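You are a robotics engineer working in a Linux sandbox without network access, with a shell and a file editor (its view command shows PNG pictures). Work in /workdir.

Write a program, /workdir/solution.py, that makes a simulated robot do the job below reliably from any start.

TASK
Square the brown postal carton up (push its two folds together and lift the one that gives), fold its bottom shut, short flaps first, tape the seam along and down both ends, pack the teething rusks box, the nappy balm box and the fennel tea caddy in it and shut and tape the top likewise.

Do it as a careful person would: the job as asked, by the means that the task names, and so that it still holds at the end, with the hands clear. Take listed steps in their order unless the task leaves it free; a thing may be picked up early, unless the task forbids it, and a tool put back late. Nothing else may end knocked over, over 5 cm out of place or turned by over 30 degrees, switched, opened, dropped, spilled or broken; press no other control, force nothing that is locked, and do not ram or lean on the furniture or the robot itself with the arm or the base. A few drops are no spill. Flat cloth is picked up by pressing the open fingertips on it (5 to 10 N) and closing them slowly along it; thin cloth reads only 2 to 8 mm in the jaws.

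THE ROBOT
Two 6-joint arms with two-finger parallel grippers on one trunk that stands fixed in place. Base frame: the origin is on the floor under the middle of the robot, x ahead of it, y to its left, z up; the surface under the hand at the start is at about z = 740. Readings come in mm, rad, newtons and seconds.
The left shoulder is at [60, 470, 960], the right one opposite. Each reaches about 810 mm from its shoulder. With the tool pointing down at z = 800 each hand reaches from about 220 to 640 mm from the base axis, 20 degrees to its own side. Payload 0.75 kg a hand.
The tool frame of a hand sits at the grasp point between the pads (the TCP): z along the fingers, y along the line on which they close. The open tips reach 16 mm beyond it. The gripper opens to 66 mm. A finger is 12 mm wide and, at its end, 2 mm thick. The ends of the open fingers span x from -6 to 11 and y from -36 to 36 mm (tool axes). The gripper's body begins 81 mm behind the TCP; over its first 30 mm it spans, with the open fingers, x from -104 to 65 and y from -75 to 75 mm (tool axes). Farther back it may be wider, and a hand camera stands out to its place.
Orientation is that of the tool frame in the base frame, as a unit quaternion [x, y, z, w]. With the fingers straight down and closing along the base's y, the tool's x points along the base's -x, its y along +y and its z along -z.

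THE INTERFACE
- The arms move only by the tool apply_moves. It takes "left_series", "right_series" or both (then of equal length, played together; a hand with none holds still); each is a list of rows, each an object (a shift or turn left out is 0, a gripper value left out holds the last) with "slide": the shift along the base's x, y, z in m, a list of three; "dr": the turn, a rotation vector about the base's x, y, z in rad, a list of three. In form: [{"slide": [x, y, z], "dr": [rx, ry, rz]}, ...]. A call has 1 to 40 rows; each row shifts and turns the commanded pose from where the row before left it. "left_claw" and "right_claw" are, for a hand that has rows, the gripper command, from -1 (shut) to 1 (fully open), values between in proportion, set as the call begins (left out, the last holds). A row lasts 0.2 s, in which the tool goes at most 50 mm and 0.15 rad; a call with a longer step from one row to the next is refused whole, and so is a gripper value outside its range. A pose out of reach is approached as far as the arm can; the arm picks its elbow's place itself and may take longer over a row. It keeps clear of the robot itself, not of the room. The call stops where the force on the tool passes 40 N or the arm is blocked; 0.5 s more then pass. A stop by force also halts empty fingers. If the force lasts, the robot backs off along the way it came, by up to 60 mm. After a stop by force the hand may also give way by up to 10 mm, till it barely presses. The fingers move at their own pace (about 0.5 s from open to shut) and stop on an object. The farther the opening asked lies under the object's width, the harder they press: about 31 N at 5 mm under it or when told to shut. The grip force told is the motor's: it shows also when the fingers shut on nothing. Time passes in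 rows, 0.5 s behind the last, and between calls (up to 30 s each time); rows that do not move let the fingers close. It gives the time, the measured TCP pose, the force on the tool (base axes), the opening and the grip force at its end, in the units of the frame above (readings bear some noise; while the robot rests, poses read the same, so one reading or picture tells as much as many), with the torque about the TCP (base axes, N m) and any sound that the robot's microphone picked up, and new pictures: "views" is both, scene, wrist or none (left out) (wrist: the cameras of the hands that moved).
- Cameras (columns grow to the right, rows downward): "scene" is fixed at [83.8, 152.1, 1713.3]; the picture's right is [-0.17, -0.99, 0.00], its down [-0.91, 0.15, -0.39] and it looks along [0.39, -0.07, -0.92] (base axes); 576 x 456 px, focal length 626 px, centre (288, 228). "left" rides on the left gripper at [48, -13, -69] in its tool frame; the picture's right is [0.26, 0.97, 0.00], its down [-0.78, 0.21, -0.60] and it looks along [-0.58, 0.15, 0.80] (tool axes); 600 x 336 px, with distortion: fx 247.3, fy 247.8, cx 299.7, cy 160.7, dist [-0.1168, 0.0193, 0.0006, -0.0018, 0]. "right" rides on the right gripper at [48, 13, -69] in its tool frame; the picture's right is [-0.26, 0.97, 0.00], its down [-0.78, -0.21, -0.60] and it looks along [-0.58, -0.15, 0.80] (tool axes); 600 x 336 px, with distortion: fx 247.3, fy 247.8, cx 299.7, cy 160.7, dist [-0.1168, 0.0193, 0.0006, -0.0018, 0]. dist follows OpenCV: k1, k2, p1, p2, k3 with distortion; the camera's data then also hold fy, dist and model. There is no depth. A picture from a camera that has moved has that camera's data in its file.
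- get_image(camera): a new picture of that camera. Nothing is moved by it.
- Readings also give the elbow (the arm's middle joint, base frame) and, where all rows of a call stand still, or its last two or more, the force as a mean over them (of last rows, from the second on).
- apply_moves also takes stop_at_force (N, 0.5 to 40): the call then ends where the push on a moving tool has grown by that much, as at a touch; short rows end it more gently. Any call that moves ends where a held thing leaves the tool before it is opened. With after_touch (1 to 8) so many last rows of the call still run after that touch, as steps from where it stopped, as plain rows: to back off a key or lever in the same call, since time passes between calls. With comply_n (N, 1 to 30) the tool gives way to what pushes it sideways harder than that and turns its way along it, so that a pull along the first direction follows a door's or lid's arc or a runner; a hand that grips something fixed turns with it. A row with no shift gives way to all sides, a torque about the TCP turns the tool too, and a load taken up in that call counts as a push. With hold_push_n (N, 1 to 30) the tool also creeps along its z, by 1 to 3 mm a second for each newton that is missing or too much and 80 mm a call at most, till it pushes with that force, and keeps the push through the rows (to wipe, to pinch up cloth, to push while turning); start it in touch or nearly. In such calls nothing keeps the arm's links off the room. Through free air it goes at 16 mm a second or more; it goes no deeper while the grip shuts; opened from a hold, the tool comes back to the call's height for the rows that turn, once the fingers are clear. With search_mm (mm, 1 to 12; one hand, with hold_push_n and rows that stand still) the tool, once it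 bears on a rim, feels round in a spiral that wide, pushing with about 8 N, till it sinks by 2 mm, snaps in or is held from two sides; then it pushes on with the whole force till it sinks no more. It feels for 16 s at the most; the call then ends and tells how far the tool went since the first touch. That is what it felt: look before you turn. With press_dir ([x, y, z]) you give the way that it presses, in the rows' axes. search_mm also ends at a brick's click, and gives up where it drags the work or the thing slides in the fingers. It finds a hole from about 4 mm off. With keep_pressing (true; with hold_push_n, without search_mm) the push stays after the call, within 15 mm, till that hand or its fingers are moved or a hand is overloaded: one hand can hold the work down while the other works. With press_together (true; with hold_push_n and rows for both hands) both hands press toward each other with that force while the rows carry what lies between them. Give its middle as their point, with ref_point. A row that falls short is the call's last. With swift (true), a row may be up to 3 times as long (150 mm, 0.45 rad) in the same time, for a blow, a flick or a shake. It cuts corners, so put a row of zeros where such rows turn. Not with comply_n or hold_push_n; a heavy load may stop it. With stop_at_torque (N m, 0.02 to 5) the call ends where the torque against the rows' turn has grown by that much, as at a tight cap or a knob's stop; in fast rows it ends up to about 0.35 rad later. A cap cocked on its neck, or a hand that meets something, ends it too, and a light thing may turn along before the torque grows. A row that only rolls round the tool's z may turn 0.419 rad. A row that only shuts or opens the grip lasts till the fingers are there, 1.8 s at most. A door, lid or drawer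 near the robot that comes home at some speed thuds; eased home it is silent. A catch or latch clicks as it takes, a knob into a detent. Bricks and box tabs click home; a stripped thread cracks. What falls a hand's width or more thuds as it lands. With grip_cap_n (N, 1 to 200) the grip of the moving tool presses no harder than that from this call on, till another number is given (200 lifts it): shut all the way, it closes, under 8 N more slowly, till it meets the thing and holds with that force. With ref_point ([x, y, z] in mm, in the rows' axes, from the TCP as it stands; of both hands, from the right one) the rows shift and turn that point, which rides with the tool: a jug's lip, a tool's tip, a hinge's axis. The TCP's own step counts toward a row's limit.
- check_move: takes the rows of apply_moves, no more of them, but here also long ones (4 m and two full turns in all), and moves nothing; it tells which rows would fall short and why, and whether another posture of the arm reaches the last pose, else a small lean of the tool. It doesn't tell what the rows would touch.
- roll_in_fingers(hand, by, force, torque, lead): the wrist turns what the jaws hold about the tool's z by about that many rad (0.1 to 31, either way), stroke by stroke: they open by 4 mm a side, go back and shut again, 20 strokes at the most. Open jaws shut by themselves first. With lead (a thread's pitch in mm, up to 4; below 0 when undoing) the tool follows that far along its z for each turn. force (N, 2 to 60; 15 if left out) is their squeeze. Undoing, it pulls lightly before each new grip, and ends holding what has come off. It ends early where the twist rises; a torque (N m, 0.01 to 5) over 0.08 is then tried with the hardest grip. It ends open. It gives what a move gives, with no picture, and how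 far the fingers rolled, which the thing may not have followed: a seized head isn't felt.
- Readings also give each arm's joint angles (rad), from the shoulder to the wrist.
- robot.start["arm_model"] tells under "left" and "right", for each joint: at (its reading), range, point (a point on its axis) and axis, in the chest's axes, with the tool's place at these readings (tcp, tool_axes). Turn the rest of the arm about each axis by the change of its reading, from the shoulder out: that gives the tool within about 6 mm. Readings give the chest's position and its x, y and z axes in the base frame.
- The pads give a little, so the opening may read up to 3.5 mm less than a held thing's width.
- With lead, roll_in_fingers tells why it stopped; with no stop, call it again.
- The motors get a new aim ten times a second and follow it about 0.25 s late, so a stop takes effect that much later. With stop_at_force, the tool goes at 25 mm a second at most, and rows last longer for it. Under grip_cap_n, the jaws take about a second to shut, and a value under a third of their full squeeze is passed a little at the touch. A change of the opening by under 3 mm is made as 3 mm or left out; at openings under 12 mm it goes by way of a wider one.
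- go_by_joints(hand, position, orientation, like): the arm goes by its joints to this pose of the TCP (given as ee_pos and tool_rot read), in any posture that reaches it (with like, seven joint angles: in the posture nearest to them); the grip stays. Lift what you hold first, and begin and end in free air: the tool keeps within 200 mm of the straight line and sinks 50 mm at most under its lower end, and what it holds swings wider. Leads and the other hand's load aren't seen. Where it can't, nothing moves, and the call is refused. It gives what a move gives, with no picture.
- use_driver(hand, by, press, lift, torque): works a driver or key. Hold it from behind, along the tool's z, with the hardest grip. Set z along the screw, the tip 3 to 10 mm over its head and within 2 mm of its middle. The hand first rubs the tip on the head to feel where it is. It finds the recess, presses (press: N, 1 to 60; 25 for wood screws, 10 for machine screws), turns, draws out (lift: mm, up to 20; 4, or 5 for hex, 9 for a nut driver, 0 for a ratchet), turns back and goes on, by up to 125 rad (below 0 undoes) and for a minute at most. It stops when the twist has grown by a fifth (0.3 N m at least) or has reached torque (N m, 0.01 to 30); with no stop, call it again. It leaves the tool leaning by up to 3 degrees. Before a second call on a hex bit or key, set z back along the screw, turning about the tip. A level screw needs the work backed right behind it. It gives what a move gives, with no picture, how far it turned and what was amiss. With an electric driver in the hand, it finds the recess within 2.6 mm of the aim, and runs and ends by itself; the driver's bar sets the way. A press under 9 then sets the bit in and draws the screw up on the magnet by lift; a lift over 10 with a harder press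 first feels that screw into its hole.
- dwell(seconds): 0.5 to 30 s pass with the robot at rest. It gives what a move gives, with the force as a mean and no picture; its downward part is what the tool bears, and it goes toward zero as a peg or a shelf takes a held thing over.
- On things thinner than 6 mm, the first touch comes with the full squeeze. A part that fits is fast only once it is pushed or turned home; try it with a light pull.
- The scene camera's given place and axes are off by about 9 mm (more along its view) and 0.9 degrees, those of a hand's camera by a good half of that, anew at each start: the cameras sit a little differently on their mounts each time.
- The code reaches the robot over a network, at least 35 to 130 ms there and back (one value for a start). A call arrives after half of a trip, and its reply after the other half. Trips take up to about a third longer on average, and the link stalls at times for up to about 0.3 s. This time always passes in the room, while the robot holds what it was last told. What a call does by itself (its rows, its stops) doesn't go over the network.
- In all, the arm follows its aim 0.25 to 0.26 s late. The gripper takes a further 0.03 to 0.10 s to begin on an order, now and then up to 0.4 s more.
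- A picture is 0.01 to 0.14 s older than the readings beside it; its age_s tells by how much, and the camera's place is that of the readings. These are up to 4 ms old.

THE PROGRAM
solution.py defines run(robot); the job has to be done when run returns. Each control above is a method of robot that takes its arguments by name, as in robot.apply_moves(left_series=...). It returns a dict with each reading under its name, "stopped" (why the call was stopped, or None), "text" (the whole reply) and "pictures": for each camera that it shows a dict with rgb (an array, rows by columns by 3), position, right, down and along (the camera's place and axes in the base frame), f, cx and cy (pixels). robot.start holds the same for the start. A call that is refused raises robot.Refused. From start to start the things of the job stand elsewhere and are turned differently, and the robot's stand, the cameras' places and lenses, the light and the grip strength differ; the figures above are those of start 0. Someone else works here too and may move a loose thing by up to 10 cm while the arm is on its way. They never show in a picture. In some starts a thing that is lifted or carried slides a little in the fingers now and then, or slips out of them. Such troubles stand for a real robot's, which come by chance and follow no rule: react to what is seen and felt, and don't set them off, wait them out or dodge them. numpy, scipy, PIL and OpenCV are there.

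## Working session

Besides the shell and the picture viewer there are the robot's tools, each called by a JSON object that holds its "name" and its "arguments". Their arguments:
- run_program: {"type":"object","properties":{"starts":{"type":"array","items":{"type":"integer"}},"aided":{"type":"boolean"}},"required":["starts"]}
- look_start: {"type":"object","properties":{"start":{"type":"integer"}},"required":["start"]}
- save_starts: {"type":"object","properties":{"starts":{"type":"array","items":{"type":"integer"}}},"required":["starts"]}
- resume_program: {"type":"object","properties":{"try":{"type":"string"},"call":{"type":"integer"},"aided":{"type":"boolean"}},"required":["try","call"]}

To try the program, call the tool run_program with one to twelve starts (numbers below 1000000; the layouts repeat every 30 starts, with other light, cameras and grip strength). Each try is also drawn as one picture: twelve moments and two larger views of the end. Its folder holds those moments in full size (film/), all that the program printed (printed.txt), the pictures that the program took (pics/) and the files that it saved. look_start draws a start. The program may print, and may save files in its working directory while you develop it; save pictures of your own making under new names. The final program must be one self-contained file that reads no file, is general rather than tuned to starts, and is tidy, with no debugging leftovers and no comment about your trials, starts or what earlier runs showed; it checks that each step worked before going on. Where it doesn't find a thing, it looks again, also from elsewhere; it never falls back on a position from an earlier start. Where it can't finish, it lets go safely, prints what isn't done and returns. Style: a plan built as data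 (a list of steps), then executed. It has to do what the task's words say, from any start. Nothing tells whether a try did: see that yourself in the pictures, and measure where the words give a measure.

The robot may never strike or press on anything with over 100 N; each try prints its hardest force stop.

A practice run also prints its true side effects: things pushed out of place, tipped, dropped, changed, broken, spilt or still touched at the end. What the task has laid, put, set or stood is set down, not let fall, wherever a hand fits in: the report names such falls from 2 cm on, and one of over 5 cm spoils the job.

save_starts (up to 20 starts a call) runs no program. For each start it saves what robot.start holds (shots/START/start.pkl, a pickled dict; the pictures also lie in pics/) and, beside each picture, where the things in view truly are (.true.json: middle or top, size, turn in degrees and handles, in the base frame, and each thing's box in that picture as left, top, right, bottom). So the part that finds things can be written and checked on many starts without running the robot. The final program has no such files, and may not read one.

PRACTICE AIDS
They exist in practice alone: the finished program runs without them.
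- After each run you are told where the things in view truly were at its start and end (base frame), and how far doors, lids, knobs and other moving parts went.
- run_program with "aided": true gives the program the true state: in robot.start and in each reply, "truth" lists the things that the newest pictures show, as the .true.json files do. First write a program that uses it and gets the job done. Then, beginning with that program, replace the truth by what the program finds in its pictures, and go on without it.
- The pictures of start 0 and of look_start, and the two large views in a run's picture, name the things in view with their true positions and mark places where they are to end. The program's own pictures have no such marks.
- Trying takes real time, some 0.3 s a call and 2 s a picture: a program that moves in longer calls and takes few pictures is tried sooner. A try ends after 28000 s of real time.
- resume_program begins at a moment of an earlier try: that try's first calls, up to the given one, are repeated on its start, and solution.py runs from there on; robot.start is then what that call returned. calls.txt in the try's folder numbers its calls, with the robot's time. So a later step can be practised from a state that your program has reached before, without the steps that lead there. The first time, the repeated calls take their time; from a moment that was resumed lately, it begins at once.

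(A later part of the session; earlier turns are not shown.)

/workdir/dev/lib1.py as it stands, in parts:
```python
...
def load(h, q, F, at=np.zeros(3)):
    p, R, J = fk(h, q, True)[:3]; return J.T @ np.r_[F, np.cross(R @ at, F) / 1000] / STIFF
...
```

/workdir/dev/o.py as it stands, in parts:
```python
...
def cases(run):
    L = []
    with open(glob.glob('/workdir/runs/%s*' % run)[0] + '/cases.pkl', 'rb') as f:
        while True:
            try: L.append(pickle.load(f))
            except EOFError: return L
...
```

View /workdir/runs/090_start70/film.png

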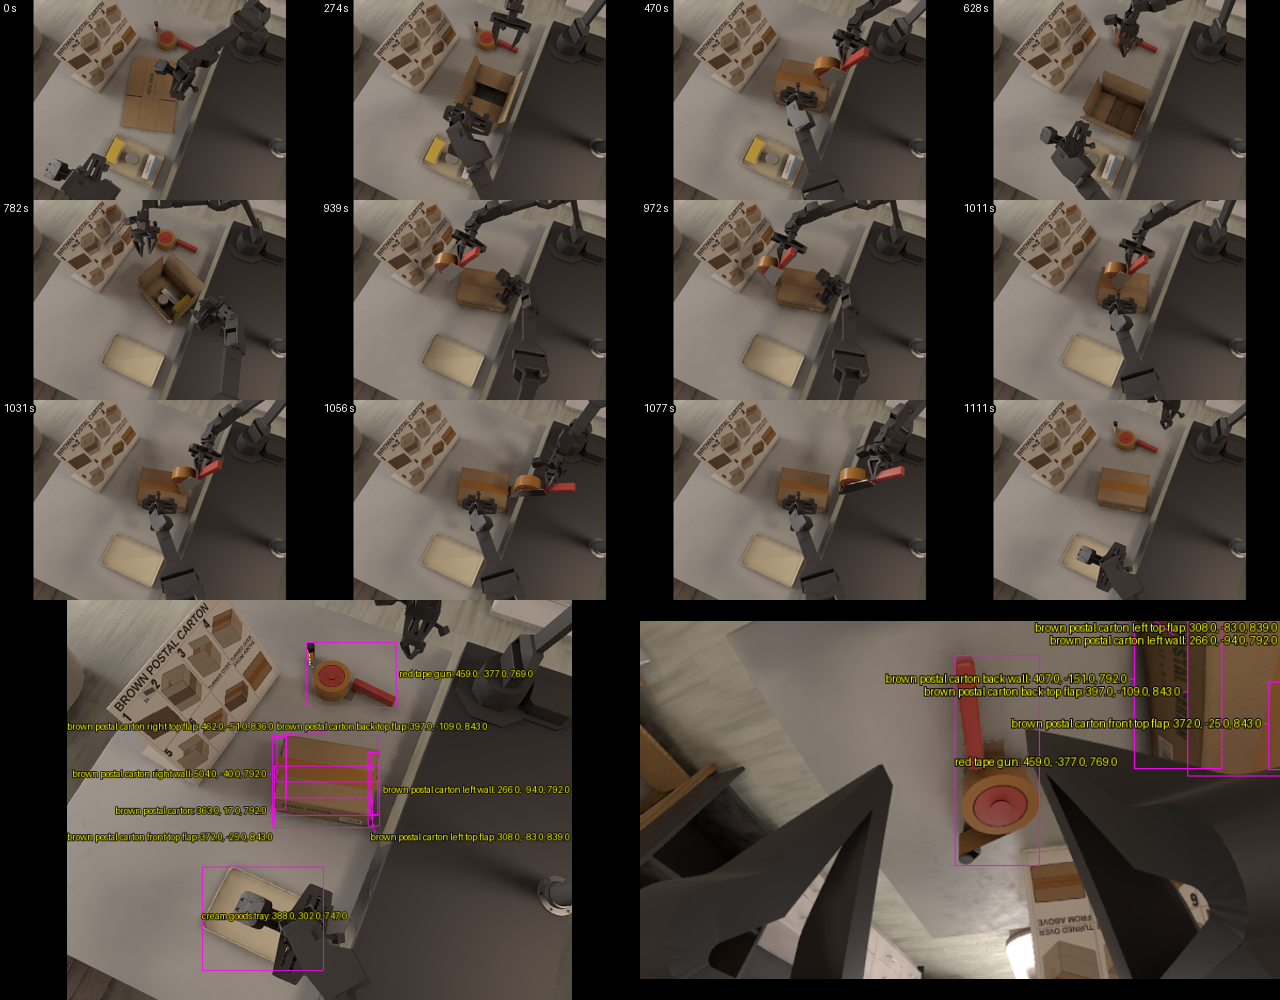

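```bash
cd /workdir; cp -r dev/f dev/f_090; awk '/===== 9 /{p=1} /===== 10 /{p=0} p' runs/090_start70/log.txt | cut -c1-130; cat dev/gaps.py | head -30
```

```text
===== 9 tape_seam call 146 t344
149 tape gun [455 -378 -7] err [3.8 -0.2 -0.1]
151 tape gun [455 -378 -7] err [2.5 -0.9 -0.3]
153 tape gun [455 -378 -7] err [0.9 -0.6 -0.1]
162 T [160 50 56] (0, 0) > [157 -117 52] p56 e [1 1 1] M0.2 w22 D510
166 T [160 40 56] > [160 0 40] p56 e [0 -1 1] M0.2 w22 D524
170 T [158 -44 58] > [159 -2 -47] p59 e [0 0 1] M0.1 w22 D498
174 T [150 -46 58] > [149 -1 -47] p58 e [-1 -2 0] M0.2 w22 D489
178 T [135 -46 77] (-3, 0) > [133 -1 -45] p78 e [-1 1 3] M-0.8 w22 D553 rip
182 T [135 -28 77] (-5.5, 0) > [135 -1 -27] p78 e [-1 1 2] M-0.9 w23 D564 rip
186 T [135 -6 75] (-5.5, 0) > [129 4 3] p76 e [2 -3 2] M-0.8 w24 D562 rip, rip
190 T [132 20 66] > [140 4 20] p65 e [-3 0 3] M0.3 w22 D527
194 T [108 20 66] > [117 2 19] p65 e [-4 1 2] M0.1 w22 D507
198 T [102 11 66] (-1.5, -8) > [101 -2 10] p66 e [0 -1 2] M-0.7 w22 D501 rip
202 T [78 11 66] (-1.5, -8) > [77 -4 10] p66 e [-2 1 1] M-0.5 w22 D479 rip
209 T [48 11 66] (-1.5, -8) > [44 -3 10] p67 e [0 2 1] M-0.5 w22 D454 rip
213 T [18 11 66] (-1.5, -8) > [14 0 10] p67 e [0 0 2] M-0.5 w22 D430 rip
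217 T [-12 11 66] (-1.5, -8) > [-16 0 10] p67 e [-1 0 3] M-0.6 w22 D406 rip
221 T [-42 11 66] (-1.5, -8) > [-43 1 10] p66 e [-2 -1 2] M-0.5 w22 D381 rip, rip
225 T [-72 11 66] (-1.5, -8) > [-76 0 10] p66 e [1 1 3] M-0.5 w22 D358 rip
229 T [-102 11 66] (-1.5, -8) > [-106 0 10] p66 e [0 0 3] M-0.5 w22 D336 rip, rip
233 T [-110 11 66] (-1.5, -8) > [-113 -1 10] p66 e [0 1 3] M-0.7 w22 D332
238 T [-143 8 28] > [-142 -2 9] p28 e [0 1 2] M0.2 w22 D188
242 T [-142 -11 28] > [-142 1 -14] p28 e [2 0 3] M0.2 w22 D180
246 T [-135 -11 28] (6, 0) > [-137 -1 -13] p28 e [3 -1 5] M0.9 w22 D181 rip
250 T [-135 -25 28] (7, -1) > [-135 -5 -28] p28 e [2 1 3] M0.8 w22 D175 rip
254 T [-135 -39 28] (7, -1) > [-135 -4 -43] p29 e [2 1 3] M0.9 w23 D172 rip
258 T [-135 -44 28] (7, -1) > [-135 -1 -48] p29 e [2 -1 2] M0.8 w23 D170
262 T [-157 6 38] > [-175 5 -6] p43 e [3 0 3] M0.4 w23 D218
263 HEARD snap
266 T [-165 60 45] > [-183 -1 49] p50 e [2 1 2] M0.3 w23 D276 snap
270 T [-100 85 60] (0, 0) > [-124 -197 76] p65 e [2 1 3] M0.1 w23 D344
277 carton 1 inverted [387 -66 11 92 90 90 96 94] err [-0.4 -2.7 -0.4] [0 -4 -4 -5 -2] 0.4s
278 COLOUR tape [48 45 45 45 44 44 43 45 45 47 44 47 46 44 48 47 45 46 45 46 47 47 48]
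import json,glob,numpy as np
for s in range(20):
    T={}
    for f in glob.glob(f'shots/{s}/pics/*.true.json'):
        d=json.load(open(f)); d=d if isinstance(d,list) else d.get('things',d)
        for t in d: T[t['name']]=t
    c=T['brown postal carton']; y=np.radians(c['yaw']); u=np.array([np.cos(y),np.sin(y)]); v=np.array([-u[1],u[0]]); C=np.array(c['centre'][:2])
    L=C-120*u; P=C+290*u
    o=f"{s} c{c['centre'][:2]} {c['yaw']:.0f} "
    for k in ('cream goods tray','nappy balm box','fennel tea caddy','teething rusks box'):
        if k in T: p=np.array(T[k]['centre'][:2])-L; o+=f" {k[:5]}({p@u:.0f},{p@v:.0f})"
    if 'red tape gun' in T: g=T['red tape gun']; p=np.array(g['centre'][:2])-P; o+=f" gun({p@u:.0f},{p@v:.0f}) {g['yaw']-c['yaw']-90:.0f}"
    print(o)
    if s==0: 
        for k,t in T.items():
            if 'wall' in k or k=='brown postal carton' or 'left bottom' in k or 'front bottom' in k: print({a:b for a,b in t.items() if a!='box'})
```

```bash
cd /workdir; cat > dev/moved.py <<'E'
# things whose true place jumped between two looks
import sys, glob, pickle, numpy as np, os
for d in sorted(sum((glob.glob('/workdir/runs/%s*' % a) for a in sys.argv[1:]), [])):
    if not os.path.exists(d + '/cases.pkl'): continue
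    last = {}; out = []
    with open(d + '/cases.pkl', 'rb') as f:
        while True:
            try: c = pickle.load(f)
            except EOFError: break
            for k, t in c['T'].items():
                if k.startswith('c ') or (k == 'c' and c['step'] not in ('survey',)): continue
                p = np.array(t['centre'])
                if p[2] > 790 or (k != 'red tape gun' and k != 'c' and p[1] < 150 and k in last and last[k][1] > 150 and False): continue
                if k in last and np.linalg.norm(p - last[k]) > 15 and not (k[:3] in ('tee', 'nap', 'fen') and min(p[1], last[k][1]) < 130): out.append('%d %s %s %s>%s' % (c['n'], c['step'], k[:8], last[k].astype(int), p.astype(int)))
                last[k] = p
    if out: print(os.path.basename(d), '; '.join(out))
E
python3 dev/moved.py 07 08 090 | cut -c1-330; ls -d runs/07* runs/08* runs/09* | wc -l
```

```text
079_start37 325 pack nappy ba [316 317 761]>[345 309 761]; 340 pack fennel t [404 319 780]>[419 317 780]
083_start40 341 pack nappy ba [298 303 761]>[304 357 768]; 358 pack nappy ba [304 357 768]>[324 303 761]
083_start44 293 tape_seam red tape [ 448 -372  769]>[ 463 -370  769]
083_start46 163 tape_seam red tape [ 524 -358  769]>[ 510 -334  769]; 240 tape_seam red tape [ 510 -334  769]>[ 539 -348  769]
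089_start62 505 tape_seam red tape [ 431 -344  769]>[ 447 -353  769]; 667 pack nappy ba [328 270 761]>[319 291 766]; 869 tape_seam red tape [ 447 -353  769]>[ 433 -340  769]; 898 hold_shut red tape [ 433 -340  769]>[ 434 -388  769]; 972 tape_seam red tape [ 434 -388  769]>[ 439 -369  789]
089_start67 740 pack nappy ba [316 317 761]>[316 299 769]; 740 pack fennel t [404 319 780]>[417 367 780]; 758 pack cream go [406 319 747]>[419 367 747]
79
```

```bash
cd /workdir; dev/B; df -h /workdir | tail -1; du -sh runs
```

```text
/dev/vda        252G  8.5G   73G  11% /
7.0G	runs
```

{"name": "run_program", "arguments": {"starts": [72,73,74,75,76,77,78,79,87,88,89,90], "aided": true}}

```text
start 72: the program ran to its end; ended at 1090 s after 570 calls; force stops 0; side effects: none; picture: runs/091_start72/film.png
truly, at the start (base frame, mm): brown postal carton middle [459.0, 12.0, 742.0], turned -97.0 degrees; teething rusks box middle [496.0, 339.0, 779.0], turned -68.0 degrees; brown postal carton inside top [415.0, 18.0, 828.0], turned -97.0 degrees; nappy balm box middle [334.0, 275.0, 761.0], turned -64.0 degrees; fennel tea caddy middle [416.0, 307.0, 780.0], turned -68.0 degrees; brown postal carton back bottom flap middle [346.0, -145.0, 752.0], turned to 0.0 degrees (shut 90.0, open 0.0); brown postal carton front bottom flap middle [366.0, 23.0, 742.0], turned to 0.0 degrees (shut 90.0, open 0.0); brown postal carton left bottom flap middle [374.0, 58.0, 749.0], turned to 0.0 degrees (shut 90.0, open 0.0); cream goods tray middle [417.0, 308.0, 747.0], turned -68.0 degrees; brown postal carton back wall middle [439.0, -156.0, 752.0], turned to 178.0 degrees (shut 90.0, open 0.0); brown postal carton left wall middle [463.0, 47.0, 749.0], turned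 to 2.0 degrees (shut 90.0, open 0.0); brown postal carton back top flap middle [532.0, -168.0, 752.0], turned to 0.0 degrees (shut 90.0, open 0.0); brown postal carton left top flap middle [553.0, 36.0, 749.0], turned to 0.0 degrees (shut 90.0, open 0.0); brown postal carton front top flap middle [552.0, 1.0, 742.0], turned to 0.0 degrees (shut 90.0, open 0.0)
truly, at the end (base frame, mm): brown postal carton middle [359.0, 15.0, 792.0], turned 12.0 degrees; red tape gun middle [405.0, -384.0, 769.0], turned 12.0 degrees; cream goods tray middle [417.0, 308.0, 747.0], turned -68.0 degrees; brown postal carton back wall middle [401.0, -153.0, 792.0], turned to 92.2 degrees (shut 90.0, open 0.0); brown postal carton back top flap middle [392.0, -111.0, 843.0], turned to 89.9 degrees (shut 90.0, open 0.0); brown postal carton left top flap middle [303.0, -83.0, 839.0], turned to 90.0 degrees (shut 90.0, open 0.0); brown postal carton left wall middle [261.0, -94.0, 792.0], turned to 87.8 degrees (shut 90.0, open 0.0); brown postal carton front top flap middle [368.0, -27.0, 843.0], turned to 90.3 degrees (shut 90.0, open 0.0); brown postal carton right top flap middle [458.0, -54.0, 835.0], turned to 96.1 degrees (shut 90.0, open 0.0); brown postal carton right wall middle [499.0, -44.0, 792.0], turned to 87.8 degrees (shut 90.0, open 0.0)
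truly, parts that move: brown postal carton back bottom flap turns from 90 (shut) to 0 (open) degrees: 0 at the start, -32.1 to 90.5 on the way, 90.1 at the end; brown postal carton front bottom flap turns from 90 (shut) to 0 (open) degrees: 0 at the start, -32.2 to 90.4 on the way, 90.1 at the end; brown postal carton left bottom flap turns from 90 (shut) to 0 (open) degrees: 0 at the start, -1 to 156.8 on the way, 89.8 at the end; brown postal carton back wall turns from 90 (shut) to 0 (open) degrees: 178 at the start, 49.3 to 178 on the way, 92.2 at the end; brown postal carton left wall turns from 90 (shut) to 0 (open) degrees: 2 at the start, 2 to 130.7 on the way, 87.8 at the end; brown postal carton back top flap turns from 90 (shut) to 0 (open) degrees: 0 at the start, -51.1 to 90.4 on the way, 89.9 at the end; brown postal carton left top flap turns from 90 (shut) to 0 (open) degrees: 0 at the start, -0.8 to 94.2 on the way, 90 at the end; brown postal carton front top flap turns from 90 (shut) to 0 (open) degrees: 0 at the start, -52.5 to 90.3 on the way, 90.3 at the end
The carton is packed and taped.

start 73: the program ran to its end; ended at 1077 s after 559 calls; force stops 0; side effects: none; picture: runs/091_start73/film.png
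truly, at the start (base frame, mm): brown postal carton middle [353.0, 1.0, 742.0], turned -85.0 degrees; teething rusks box middle [510.0, 250.0, 779.0], turned -99.0 degrees; brown postal carton inside top [309.0, -3.0, 828.0], turned -85.0 degrees; nappy balm box middle [337.0, 277.0, 761.0], turned -95.0 degrees; fennel tea caddy middle [424.0, 264.0, 780.0], turned -99.0 degrees; cream goods tray middle [426.0, 263.0, 747.0], turned -99.0 degrees; brown postal carton front bottom flap middle [260.0, -8.0, 742.0], turned to 0.0 degrees (shut 90.0, open 0.0); brown postal carton left bottom flap middle [261.0, 28.0, 749.0], turned to 0.0 degrees (shut 90.0, open 0.0); brown postal carton back bottom flap middle [275.0, -177.0, 752.0], turned to 0.0 degrees (shut 90.0, open 0.0); brown postal carton back wall middle [368.0, -169.0, 752.0], turned to 178.0 degrees (shut 90.0, open 0.0); brown postal carton left wall middle [350.0, 36.0, 749.0], turned to 2.0 degrees (shut 90.0, open 0.0); brown postal carton front top flap middle [447.0, 9.0, 742.0], turned to 0.0 degrees (shut 90.0, open 0.0); brown postal carton left top flap middle [440.0, 43.0, 749.0], turned to 0.0 degrees (shut 90.0, open 0.0); brown postal carton back top flap middle [462.0, -160.0, 752.0], turned to 0.0 degrees (shut 90.0, open 0.0); red tape gun middle [357.0, -369.0, 769.0], turned 15.0 degrees
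truly, at the end (base frame, mm): brown postal carton middle [362.0, 18.0, 792.0], turned 13.0 degrees; red tape gun middle [368.0, -369.0, 769.0], turned 13.0 degrees; cream goods tray middle [426.0, 263.0, 747.0], turned -99.0 degrees; brown postal carton back wall middle [408.0, -149.0, 792.0], turned to 92.3 degrees (shut 90.0, open 0.0); brown postal carton back top flap middle [398.0, -107.0, 843.0], turned to 89.9 degrees (shut 90.0, open 0.0); brown postal carton left top flap middle [308.0, -82.0, 839.0], turned to 90.0 degrees (shut 90.0, open 0.0); brown postal carton left wall middle [266.0, -94.0, 792.0], turned to 87.7 degrees (shut 90.0, open 0.0); brown postal carton front top flap middle [371.0, -24.0, 843.0], turned to 90.3 degrees (shut 90.0, open 0.0); brown postal carton right top flap middle [462.0, -49.0, 834.0], turned to 96.4 degrees (shut 90.0, open 0.0); brown postal carton right wall middle [503.0, -37.0, 792.0], turned to 87.7 degrees (shut 90.0, open 0.0)
truly, parts that move: brown postal carton front bottom flap turns from 90 (shut) to 0 (open) degrees: 0 at the start, -32.6 to 90.4 on the way, 90.1 at the end; brown postal carton left bottom flap turns from 90 (shut) to 0 (open) degrees: 0 at the start, -1 to 158.2 on the way, 89.8 at the end; brown postal carton back bottom flap turns from 90 (shut) to 0 (open) degrees: 0 at the start, -33.3 to 90.4 on the way, 90.1 at the end; brown postal carton back wall turns from 90 (shut) to 0 (open) degrees: 178 at the start, 49.9 to 178 on the way, 92.3 at the end; brown postal carton left wall turns from 90 (shut) to 0 (open) degrees: 2 at the start, 2 to 130.1 on the way, 87.7 at the end; brown postal carton front top flap turns from 90 (shut) to 0 (open) degrees: 0 at the start, -52.7 to 90.3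 on the way, 90.3 at the end; brown postal carton left top flap turns from 90 (shut) to 0 (open) degrees: 0 at the start, -0.7 to 93.5 on the way, 90 at the end; brown postal carton back top flap turns from 90 (shut) to 0 (open) degrees: 0 at the start, -50.7 to 90.4 on the way, 89.9 at the end
The carton is packed and taped.

start 74: the program ran to its end; ended at 1090 s after 567 calls; force stops 0; side effects: none; picture: runs/091_start74/film.png
truly, at the start (base frame, mm): brown postal carton middle [383.0, 43.0, 742.0], turned -88.0 degrees; teething rusks box middle [513.0, 339.0, 779.0], turned -89.0 degrees; brown postal carton inside top [338.0, 42.0, 828.0], turned -88.0 degrees; nappy balm box middle [338.0, 336.0, 761.0], turned -85.0 degrees; fennel tea caddy middle [426.0, 337.0, 780.0], turned -89.0 degrees; brown postal carton left wall middle [381.0, 79.0, 749.0], turned to 2.0 degrees (shut 90.0, open 0.0); brown postal carton front bottom flap middle [289.0, 40.0, 742.0], turned to 0.0 degrees (shut 90.0, open 0.0); brown postal carton left bottom flap middle [292.0, 76.0, 749.0], turned to 0.0 degrees (shut 90.0, open 0.0); brown postal carton back wall middle [388.0, -126.0, 752.0], turned to 178.0 degrees (shut 90.0, open 0.0); brown postal carton left top flap middle [471.0, 81.0, 749.0], turned to 0.0 degrees (shut 90.0, open 0.0); brown postal carton front top flap middle [476.0, 46.0, 742.0], turned to 0.0 degrees (shut 90.0, open 0.0); brown postal carton back bottom flap middle [294.0, -129.0, 752.0], turned to 0.0 degrees (shut 90.0, open 0.0); brown postal carton back top flap middle [482.0, -123.0, 752.0], turned to 0.0 degrees (shut 90.0, open 0.0); cream goods tray middle [428.0, 337.0, 747.0], turned -89.0 degrees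; red tape gun middle [448.0, -372.0, 769.0], turned 13.0 degrees
truly, at the end (base frame, mm): brown postal carton middle [357.0, 21.0, 792.0], turned 13.0 degrees; red tape gun middle [456.0, -370.0, 769.0], turned 12.0 degrees; cream goods tray middle [428.0, 337.0, 747.0], turned -89.0 degrees; brown postal carton back wall middle [403.0, -147.0, 792.0], turned to 92.2 degrees (shut 90.0, open 0.0); brown postal carton back top flap middle [393.0, -105.0, 843.0], turned to 89.9 degrees (shut 90.0, open 0.0); brown postal carton left top flap middle [303.0, -79.0, 839.0], turned to 90.0 degrees (shut 90.0, open 0.0); brown postal carton left wall middle [261.0, -91.0, 792.0], turned to 87.8 degrees (shut 90.0, open 0.0); brown postal carton front top flap middle [367.0, -21.0, 843.0], turned to 90.3 degrees (shut 90.0, open 0.0); brown postal carton right top flap middle [457.0, -46.0, 835.0], turned to 95.7 degrees (shut 90.0, open 0.0); brown postal carton right wall middle [499.0, -35.0, 792.0], turned to 87.8 degrees (shut 90.0, open 0.0)
truly, parts that move: brown postal carton left wall turns from 90 (shut) to 0 (open) degrees: 2 at the start, 2 to 131.5 on the way, 87.8 at the end; brown postal carton front bottom flap turns from 90 (shut) to 0 (open) degrees: 0 at the start, -30.7 to 90.4 on the way, 90.1 at the end; brown postal carton left bottom flap turns from 90 (shut) to 0 (open) degrees: 0 at the start, -1.5 to 156.7 on the way, 89.8 at the end; brown postal carton back wall turns from 90 (shut) to 0 (open) degrees: 178 at the start, 48.5 to 178 on the way, 92.2 at the end; brown postal carton left top flap turns from 90 (shut) to 0 (open) degrees: 0 at the start, -1.2 to 91.4 on the way, 90 at the end; brown postal carton front top flap turns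 from 90 (shut) to 0 (open) degrees: 0 at the start, -52.2 to 90.3 on the way, 90.3 at the end; brown postal carton back bottom flap turns from 90 (shut) to 0 (open) degrees: 0 at the start, -32.3 to 90.5 on the way, 90 at the end; brown postal carton back top flap turns from 90 (shut) to 0 (open) degrees: 0 at the start, -51.6 to 90.4 on the way, 89.9 at the end
The carton is packed and taped.

start 75: the program ran to its end; ended at 1114 s after 566 calls; force stops 0; side effects: none; picture: runs/091_start75/film.png
truly, at the start (base frame, mm): brown postal carton middle [384.0, 46.0, 742.0], turned -107.0 degrees; teething rusks box middle [507.0, 283.0, 779.0], turned -93.0 degrees; brown postal carton inside top [341.0, 59.0, 828.0], turned -107.0 degrees; nappy balm box middle [332.0, 292.0, 761.0], turned -89.0 degrees; fennel tea caddy middle [420.0, 287.0, 780.0], turned -93.0 degrees; brown postal carton back bottom flap middle [244.0, -89.0, 752.0], turned to 0.0 degrees (shut 90.0, open 0.0); brown postal carton front bottom flap middle [294.0, 73.0, 742.0], turned to 0.0 degrees (shut 90.0, open 0.0); brown postal carton left bottom flap middle [308.0, 106.0, 749.0], turned to 0.0 degrees (shut 90.0, open 0.0); brown postal carton back wall middle [334.0, -116.0, 752.0], turned to 178.0 degrees (shut 90.0, open 0.0); brown postal carton left wall middle [394.0, 79.0, 749.0], turned to 2.0 degrees (shut 90.0, open 0.0); brown postal carton back top flap middle [423.0, -144.0, 752.0], turned to 0.0 degrees (shut 90.0, open 0.0); brown postal carton front top flap middle [473.0, 18.0, 742.0], turned to 0.0 degrees (shut 90.0, open 0.0); brown postal carton left top flap middle [480.0, 53.0, 749.0], turned to 0.0 degrees (shut 90.0, open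 0.0); cream goods tray middle [422.0, 287.0, 747.0], turned -93.0 degrees
truly, at the end (base frame, mm): brown postal carton middle [372.0, 18.0, 792.0], turned 12.0 degrees; red tape gun middle [410.0, -383.0, 769.0], turned 1.0 degrees; cream goods tray middle [422.0, 287.0, 747.0], turned -93.0 degrees; brown postal carton back wall middle [415.0, -150.0, 792.0], turned to 92.1 degrees (shut 90.0, open 0.0); brown postal carton back top flap middle [406.0, -108.0, 843.0], turned to 89.9 degrees (shut 90.0, open 0.0); brown postal carton left top flap middle [317.0, -82.0, 839.0], turned to 90.0 degrees (shut 90.0, open 0.0); brown postal carton left wall middle [275.0, -92.0, 792.0], turned to 87.9 degrees (shut 90.0, open 0.0); brown postal carton front top flap middle [382.0, -24.0, 843.0], turned to 90.3 degrees (shut 90.0, open 0.0); brown postal carton right top flap middle [471.0, -51.0, 835.0], turned to 95.3 degrees (shut 90.0, open 0.0); brown postal carton right wall middle [513.0, -40.0, 792.0], turned to 87.9 degrees (shut 90.0, open 0.0)
truly, parts that move: brown postal carton back bottom flap turns from 90 (shut) to 0 (open) degrees: 0 at the start, -32.6 to 90.5 on the way, 90.1 at the end; brown postal carton front bottom flap turns from 90 (shut) to 0 (open) degrees: 0 at the start, -31.6 to 90.5 on the way, 90.1 at the end; brown postal carton left bottom flap turns from 90 (shut) to 0 (open) degrees: 0 at the start, -1.7 to 158.5 on the way, 89.8 at the end; brown postal carton back wall turns from 90 (shut) to 0 (open) degrees: 178 at the start, 48.1 to 178 on the way, 92.1 at the end; brown postal carton left wall turns from 90 (shut) to 0 (open) degrees: 2 at the start, 2 to 131.9 on the way, 87.9 at the end; brown postal carton back top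 flap turns from 90 (shut) to 0 (open) degrees: 0 at the start, -51.5 to 90.4 on the way, 89.9 at the end; brown postal carton front top flap turns from 90 (shut) to 0 (open) degrees: 0 at the start, -58.7 to 90.3 on the way, 90.3 at the end; brown postal carton left top flap turns from 90 (shut) to 0 (open) degrees: 0 at the start, 0 to 93.2 on the way, 90 at the end
The carton is packed and taped.

start 76: the program ran to its end; ended at 1105 s after 590 calls; force stops 0; side effects: none; picture: runs/091_start76/film.png
truly, at the start (base frame, mm): brown postal carton middle [427.0, 43.0, 742.0], turned -76.0 degrees; teething rusks box middle [517.0, 290.0, 779.0], turned -96.0 degrees; brown postal carton inside top [384.0, 33.0, 828.0], turned -76.0 degrees; nappy balm box middle [343.0, 308.0, 761.0], turned -92.0 degrees; fennel tea caddy middle [430.0, 299.0, 780.0], turned -96.0 degrees; brown postal carton front bottom flap middle [336.0, 21.0, 742.0], turned to 0.0 degrees (shut 90.0, open 0.0); brown postal carton left bottom flap middle [331.0, 56.0, 749.0], turned to 0.0 degrees (shut 90.0, open 0.0); cream goods tray middle [432.0, 299.0, 747.0], turned -96.0 degrees; brown postal carton back bottom flap middle [377.0, -144.0, 752.0], turned to 0.0 degrees (shut 90.0, open 0.0); brown postal carton left wall middle [418.0, 78.0, 749.0], turned to 2.0 degrees (shut 90.0, open 0.0); brown postal carton back wall middle [468.0, -121.0, 752.0], turned to 178.0 degrees (shut 90.0, open 0.0); brown postal carton left top flap middle [506.0, 99.0, 749.0], turned to 0.0 degrees (shut 90.0, open 0.0); brown postal carton front top flap middle [518.0, 66.0, 742.0], turned to 0.0 degrees (shut 90.0, open 0.0); brown postal carton back top flap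 middle [559.0, -99.0, 752.0], turned to 0.0 degrees (shut 90.0, open 0.0)
truly, at the end (base frame, mm): brown postal carton middle [366.0, 22.0, 792.0], turned 14.0 degrees; cream goods tray middle [432.0, 299.0, 747.0], turned -96.0 degrees; brown postal carton back wall middle [410.0, -146.0, 792.0], turned to 91.2 degrees (shut 90.0, open 0.0); brown postal carton back top flap middle [400.0, -104.0, 843.0], turned to 89.9 degrees (shut 90.0, open 0.0); brown postal carton left top flap middle [311.0, -80.0, 839.0], turned to 90.0 degrees (shut 90.0, open 0.0); red tape gun middle [534.0, -352.0, 769.0], turned 15.0 degrees; brown postal carton left wall middle [270.0, -91.0, 792.0], turned to 88.8 degrees (shut 90.0, open 0.0); brown postal carton front top flap middle [376.0, -20.0, 843.0], turned to 90.3 degrees (shut 90.0, open 0.0); brown postal carton right top flap middle [465.0, -44.0, 835.0], turned to 95.3 degrees (shut 90.0, open 0.0); brown postal carton right wall middle [506.0, -33.0, 792.0], turned to 88.8 degrees (shut 90.0, open 0.0)
truly, parts that move: brown postal carton front bottom flap turns from 90 (shut) to 0 (open) degrees: 0 at the start, -30.5 to 90.7 on the way, 90.1 at the end; brown postal carton left bottom flap turns from 90 (shut) to 0 (open) degrees: 0 at the start, -0.6 to 156.4 on the way, 89.8 at the end; brown postal carton back bottom flap turns from 90 (shut) to 0 (open) degrees: 0 at the start, -31.3 to 90.7 on the way, 90.1 at the end; brown postal carton left wall turns from 90 (shut) to 0 (open) degrees: 2 at the start, 2 to 134.8 on the way, 88.8 at the end; brown postal carton back wall turns from 90 (shut) to 0 (open) degrees: 178 at the start, 45.2 to 178 on the way, 91.2 at the end; brown postal carton left top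 flap turns from 90 (shut) to 0 (open) degrees: 0 at the start, 0 to 92.8 on the way, 90 at the end; brown postal carton front top flap turns from 90 (shut) to 0 (open) degrees: 0 at the start, -51.2 to 90.3 on the way, 90.3 at the end; brown postal carton back top flap turns from 90 (shut) to 0 (open) degrees: 0 at the start, -51.8 to 90.4 on the way, 89.9 at the end
The carton is packed and taped.

start 77: the program ran to its end; ended at 1085 s after 584 calls; force stops 0; side effects: none; picture: runs/091_start77/film.png
truly, at the start (base frame, mm): brown postal carton middle [399.0, 21.0, 742.0], turned -79.0 degrees; teething rusks box middle [460.0, 330.0, 779.0], turned -74.0 degrees; brown postal carton inside top [355.0, 12.0, 828.0], turned -79.0 degrees; nappy balm box middle [292.0, 281.0, 761.0], turned -70.0 degrees; fennel tea caddy middle [376.0, 306.0, 780.0], turned -74.0 degrees; brown postal carton left bottom flap middle [304.0, 38.0, 749.0], turned to 0.0 degrees (shut 90.0, open 0.0); brown postal carton front bottom flap middle [307.0, 3.0, 742.0], turned to 0.0 degrees (shut 90.0, open 0.0); brown postal carton left wall middle [392.0, 55.0, 749.0], turned to 2.0 degrees (shut 90.0, open 0.0); brown postal carton back bottom flap middle [339.0, -164.0, 752.0], turned to 0.0 degrees (shut 90.0, open 0.0); brown postal carton back wall middle [431.0, -146.0, 752.0], turned to 178.0 degrees (shut 90.0, open 0.0); brown postal carton left top flap middle [480.0, 73.0, 749.0], turned to 0.0 degrees (shut 90.0, open 0.0); brown postal carton front top flap middle [491.0, 39.0, 742.0], turned to 0.0 degrees (shut 90.0, open 0.0); brown postal carton back top flap middle [523.0, -128.0, 752.0], turned to 0.0 degrees (shut 90.0, open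 0.0); cream goods tray middle [378.0, 306.0, 747.0], turned -74.0 degrees
truly, at the end (base frame, mm): brown postal carton middle [364.0, 17.0, 792.0], turned 12.0 degrees; cream goods tray middle [378.0, 306.0, 747.0], turned -74.0 degrees; brown postal carton back wall middle [407.0, -152.0, 792.0], turned to 92.1 degrees (shut 90.0, open 0.0); brown postal carton back top flap middle [397.0, -110.0, 843.0], turned to 89.9 degrees (shut 90.0, open 0.0); red tape gun middle [517.0, -388.0, 769.0], turned 6.0 degrees; brown postal carton left top flap middle [308.0, -83.0, 839.0], turned to 90.0 degrees (shut 90.0, open 0.0); brown postal carton left wall middle [266.0, -94.0, 792.0], turned to 87.9 degrees (shut 90.0, open 0.0); brown postal carton front top flap middle [373.0, -26.0, 843.0], turned to 90.3 degrees (shut 90.0, open 0.0); brown postal carton right top flap middle [463.0, -52.0, 835.0], turned to 95.8 degrees (shut 90.0, open 0.0); brown postal carton right wall middle [504.0, -42.0, 792.0], turned to 87.9 degrees (shut 90.0, open 0.0)
truly, parts that move: brown postal carton left bottom flap turns from 90 (shut) to 0 (open) degrees: 0 at the start, 0 to 156.9 on the way, 89.8 at the end; brown postal carton front bottom flap turns from 90 (shut) to 0 (open) degrees: 0 at the start, -32.1 to 90.4 on the way, 90 at the end; brown postal carton left wall turns from 90 (shut) to 0 (open) degrees: 2 at the start, 2 to 135 on the way, 87.9 at the end; brown postal carton back bottom flap turns from 90 (shut) to 0 (open) degrees: 0 at the start, -32.3 to 90.5 on the way, 90 at the end; brown postal carton back wall turns from 90 (shut) to 0 (open) degrees: 178 at the start, 45 to 178 on the way, 92.1 at the end; brown postal carton left top flap turns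 from 90 (shut) to 0 (open) degrees: 0 at the start, 0 to 92.9 on the way, 90 at the end; brown postal carton front top flap turns from 90 (shut) to 0 (open) degrees: 0 at the start, -48.2 to 90.3 on the way, 90.3 at the end; brown postal carton back top flap turns from 90 (shut) to 0 (open) degrees: 0 at the start, -50.1 to 90.4 on the way, 89.9 at the end
The carton is packed and taped.

start 78: the program ran to its end; ended at 1111 s after 571 calls; force stops 0; side effects: none; picture: runs/091_start78/film.png
truly, at the start (base frame, mm): brown postal carton middle [456.0, 5.0, 742.0], turned -94.0 degrees; teething rusks box middle [562.0, 277.0, 779.0], turned -87.0 degrees; brown postal carton inside top [412.0, 9.0, 828.0], turned -94.0 degrees; nappy balm box middle [388.0, 269.0, 761.0], turned -83.0 degrees; fennel tea caddy middle [476.0, 273.0, 780.0], turned -87.0 degrees; brown postal carton back bottom flap middle [350.0, -157.0, 752.0], turned to 0.0 degrees (shut 90.0, open 0.0); brown postal carton front bottom flap middle [363.0, 13.0, 742.0], turned to 0.0 degrees (shut 90.0, open 0.0); brown postal carton left bottom flap middle [370.0, 48.0, 749.0], turned to 0.0 degrees (shut 90.0, open 0.0); brown postal carton back wall middle [443.0, -164.0, 752.0], turned to 178.0 degrees (shut 90.0, open 0.0); brown postal carton left wall middle [459.0, 40.0, 749.0], turned to 2.0 degrees (shut 90.0, open 0.0); brown postal carton back top flap middle [537.0, -171.0, 752.0], turned to 0.0 degrees (shut 90.0, open 0.0); brown postal carton front top flap middle [550.0, -2.0, 742.0], turned to 0.0 degrees (shut 90.0, open 0.0); brown postal carton left top flap middle [549.0, 33.0, 749.0], turned to 0.0 degrees (shut 90.0, open 0.0); cream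 goods tray middle [478.0, 273.0, 747.0], turned -87.0 degrees; red tape gun middle [406.0, -402.0, 769.0], turned 35.0 degrees
truly, at the end (base frame, mm): brown postal carton middle [366.0, 16.0, 792.0], turned 13.0 degrees; red tape gun middle [410.0, -400.0, 769.0], turned 36.0 degrees; cream goods tray middle [478.0, 273.0, 747.0], turned -87.0 degrees; brown postal carton back wall middle [409.0, -152.0, 792.0], turned to 91.6 degrees (shut 90.0, open 0.0); brown postal carton back top flap middle [400.0, -110.0, 843.0], turned to 89.9 degrees (shut 90.0, open 0.0); brown postal carton left top flap middle [311.0, -84.0, 839.0], turned to 90.0 degrees (shut 90.0, open 0.0); brown postal carton left wall middle [269.0, -95.0, 792.0], turned to 88.4 degrees (shut 90.0, open 0.0); brown postal carton front top flap middle [376.0, -26.0, 843.0], turned to 90.3 degrees (shut 90.0, open 0.0); brown postal carton right top flap middle [465.0, -51.0, 835.0], turned to 95.3 degrees (shut 90.0, open 0.0); brown postal carton right wall middle [507.0, -41.0, 792.0], turned to 88.4 degrees (shut 90.0, open 0.0)
truly, parts that move: brown postal carton back bottom flap turns from 90 (shut) to 0 (open) degrees: 0 at the start, -32.7 to 90.5 on the way, 90 at the end; brown postal carton front bottom flap turns from 90 (shut) to 0 (open) degrees: 0 at the start, -32.4 to 90.5 on the way, 90.1 at the end; brown postal carton left bottom flap turns from 90 (shut) to 0 (open) degrees: 0 at the start, -0.7 to 156.2 on the way, 89.8 at the end; brown postal carton back wall turns from 90 (shut) to 0 (open) degrees: 178 at the start, 45 to 178 on the way, 91.6 at the end; brown postal carton left wall turns from 90 (shut) to 0 (open) degrees: 2 at the start, 2 to 135 on the way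, 88.4 at the end; brown postal carton back top flap turns from 90 (shut) to 0 (open) degrees: 0 at the start, -50.4 to 90.5 on the way, 89.9 at the end; brown postal carton front top flap turns from 90 (shut) to 0 (open) degrees: 0 at the start, -50.1 to 90.3 on the way, 90.3 at the end; brown postal carton left top flap turns from 90 (shut) to 0 (open) degrees: 0 at the start, 0 to 93.6 on the way, 90 at the end
The carton is packed and taped.

start 79: the program ran to its end; ended at 1078 s after 564 calls; force stops 0; side effects: none; picture: runs/091_start79/film.png
truly, at the start (base frame, mm): brown postal carton middle [368.0, 42.0, 742.0], turned -70.0 degrees; teething rusks box middle [489.0, 304.0, 779.0], turned -82.0 degrees; brown postal carton inside top [326.0, 27.0, 828.0], turned -70.0 degrees; nappy balm box middle [316.0, 279.0, 761.0], turned -78.0 degrees; fennel tea caddy middle [403.0, 291.0, 780.0], turned -82.0 degrees; brown postal carton front bottom flap middle [280.0, 10.0, 742.0], turned to 0.0 degrees (shut 90.0, open 0.0); brown postal carton left wall middle [357.0, 75.0, 749.0], turned to 2.0 degrees (shut 90.0, open 0.0); brown postal carton left bottom flap middle [272.0, 45.0, 749.0], turned to 0.0 degrees (shut 90.0, open 0.0); brown postal carton back wall middle [425.0, -118.0, 752.0], turned to 178.0 degrees (shut 90.0, open 0.0); brown postal carton back bottom flap middle [337.0, -150.0, 752.0], turned to 0.0 degrees (shut 90.0, open 0.0); brown postal carton front top flap middle [457.0, 73.0, 742.0], turned to 0.0 degrees (shut 90.0, open 0.0); brown postal carton left top flap middle [441.0, 105.0, 749.0], turned to 0.0 degrees (shut 90.0, open 0.0); brown postal carton back top flap middle [514.0, -87.0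, 752.0], turned to 0.0 degrees (shut 90.0, open 0.0); cream goods tray middle [405.0, 292.0, 747.0], turned -82.0 degrees; red tape gun middle [507.0, -360.0, 769.0], turned -16.0 degrees
truly, at the end (base frame, mm): brown postal carton middle [358.0, 18.0, 792.0], turned 13.0 degrees; cream goods tray middle [405.0, 292.0, 747.0], turned -82.0 degrees; brown postal carton back wall middle [403.0, -150.0, 792.0], turned to 92.3 degrees (shut 90.0, open 0.0); brown postal carton back top flap middle [393.0, -108.0, 843.0], turned to 89.9 degrees (shut 90.0, open 0.0); brown postal carton left top flap middle [303.0, -82.0, 839.0], turned to 90.0 degrees (shut 90.0, open 0.0); red tape gun middle [516.0, -359.0, 769.0], turned -15.0 degrees; brown postal carton left wall middle [262.0, -93.0, 792.0], turned to 87.7 degrees (shut 90.0, open 0.0); brown postal carton front top flap middle [368.0, -25.0, 843.0], turned to 90.3 degrees (shut 90.0, open 0.0); brown postal carton right top flap middle [458.0, -51.0, 835.0], turned to 95.4 degrees (shut 90.0, open 0.0); brown postal carton right wall middle [499.0, -40.0, 792.0], turned to 87.7 degrees (shut 90.0, open 0.0)
truly, parts that move: brown postal carton front bottom flap turns from 90 (shut) to 0 (open) degrees: 0 at the start, -31.8 to 90.4 on the way, 90 at the end; brown postal carton left wall turns from 90 (shut) to 0 (open) degrees: 2 at the start, 2 to 130.7 on the way, 87.7 at the end; brown postal carton left bottom flap turns from 90 (shut) to 0 (open) degrees: 0 at the start, -1.3 to 155.5 on the way, 89.8 at the end; brown postal carton back wall turns from 90 (shut) to 0 (open) degrees: 178 at the start, 49.3 to 178 on the way, 92.3 at the end; brown postal carton back bottom flap turns from 90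 (shut) to 0 (open) degrees: 0 at the start, -31.8 to 90.5 on the way, 90 at the end; brown postal carton front top flap turns from 90 (shut) to 0 (open) degrees: 0 at the start, -51.5 to 90.3 on the way, 90.3 at the end; brown postal carton left top flap turns from 90 (shut) to 0 (open) degrees: 0 at the start, 0 to 95.5 on the way, 90 at the end; brown postal carton back top flap turns from 90 (shut) to 0 (open) degrees: 0 at the start, -51.3 to 90.4 on the way, 89.9 at the end
The carton is packed and taped.

start 87: the program ran to its end; ended at 1089 s after 561 calls; force stops 0; side effects: none; picture: runs/091_start87/film.png
truly, at the start (base frame, mm): brown postal carton middle [410.0, 45.0, 742.0], turned -90.0 degrees; teething rusks box middle [520.0, 290.0, 779.0], turned -90.0 degrees; brown postal carton inside top [365.0, 45.0, 828.0], turned -90.0 degrees; nappy balm box middle [345.0, 290.0, 761.0], turned -86.0 degrees; fennel tea caddy middle [433.0, 290.0, 780.0], turned -90.0 degrees; brown postal carton front bottom flap middle [316.0, 45.0, 742.0], turned to 0.0 degrees (shut 90.0, open 0.0); brown postal carton back bottom flap middle [316.0, -125.0, 752.0], turned to 0.0 degrees (shut 90.0, open 0.0); brown postal carton left bottom flap middle [320.0, 80.0, 749.0], turned to 0.0 degrees (shut 90.0, open 0.0); brown postal carton back wall middle [410.0, -125.0, 752.0], turned to 178.0 degrees (shut 90.0, open 0.0); brown postal carton left wall middle [410.0, 80.0, 749.0], turned to 2.0 degrees (shut 90.0, open 0.0); brown postal carton front top flap middle [504.0, 45.0, 742.0], turned to 0.0 degrees (shut 90.0, open 0.0); brown postal carton left top flap middle [500.0, 80.0, 749.0], turned to 0.0 degrees (shut 90.0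, open 0.0); brown postal carton back top flap middle [504.0, -125.0, 752.0], turned to 0.0 degrees (shut 90.0, open 0.0); cream goods tray middle [435.0, 290.0, 747.0], turned -90.0 degrees
truly, at the end (base frame, mm): brown postal carton middle [367.0, 16.0, 792.0], turned 13.0 degrees; red tape gun middle [442.0, -383.0, 769.0], turned 11.0 degrees; cream goods tray middle [435.0, 290.0, 747.0], turned -90.0 degrees; brown postal carton back wall middle [412.0, -152.0, 792.0], turned to 91.6 degrees (shut 90.0, open 0.0); brown postal carton back top flap middle [402.0, -110.0, 843.0], turned to 89.9 degrees (shut 90.0, open 0.0); brown postal carton left top flap middle [313.0, -86.0, 839.0], turned to 90.0 degrees (shut 90.0, open 0.0); brown postal carton left wall middle [271.0, -97.0, 792.0], turned to 88.4 degrees (shut 90.0, open 0.0); brown postal carton front top flap middle [377.0, -26.0, 843.0], turned to 90.3 degrees (shut 90.0, open 0.0); brown postal carton right top flap middle [467.0, -51.0, 835.0], turned to 95.3 degrees (shut 90.0, open 0.0); brown postal carton right wall middle [508.0, -40.0, 792.0], turned to 88.4 degrees (shut 90.0, open 0.0)
truly, parts that move: brown postal carton front bottom flap turns from 90 (shut) to 0 (open) degrees: 0 at the start, -32.7 to 90.6 on the way, 90.1 at the end; brown postal carton back bottom flap turns from 90 (shut) to 0 (open) degrees: 0 at the start, -33.2 to 90.5 on the way, 90.1 at the end; brown postal carton left bottom flap turns from 90 (shut) to 0 (open) degrees: 0 at the start, 0 to 156.8 on the way, 89.8 at the end; brown postal carton back wall turns from 90 (shut) to 0 (open) degrees: 178 at the start, 45 to 178 on the way, 91.6 at the end; brown postal carton left wall turns from 90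 (shut) to 0 (open) degrees: 2 at the start, 2 to 135 on the way, 88.4 at the end; brown postal carton front top flap turns from 90 (shut) to 0 (open) degrees: 0 at the start, -58.4 to 90.3 on the way, 90.3 at the end; brown postal carton left top flap turns from 90 (shut) to 0 (open) degrees: 0 at the start, -0.2 to 93.5 on the way, 90 at the end; brown postal carton back top flap turns from 90 (shut) to 0 (open) degrees: 0 at the start, -51.5 to 90.4 on the way, 89.9 at the end
The carton is packed and taped.

start 88: the program ran to its end; ended at 1101 s after 561 calls; force stops 0; side effects: none; picture: runs/091_start88/film.png
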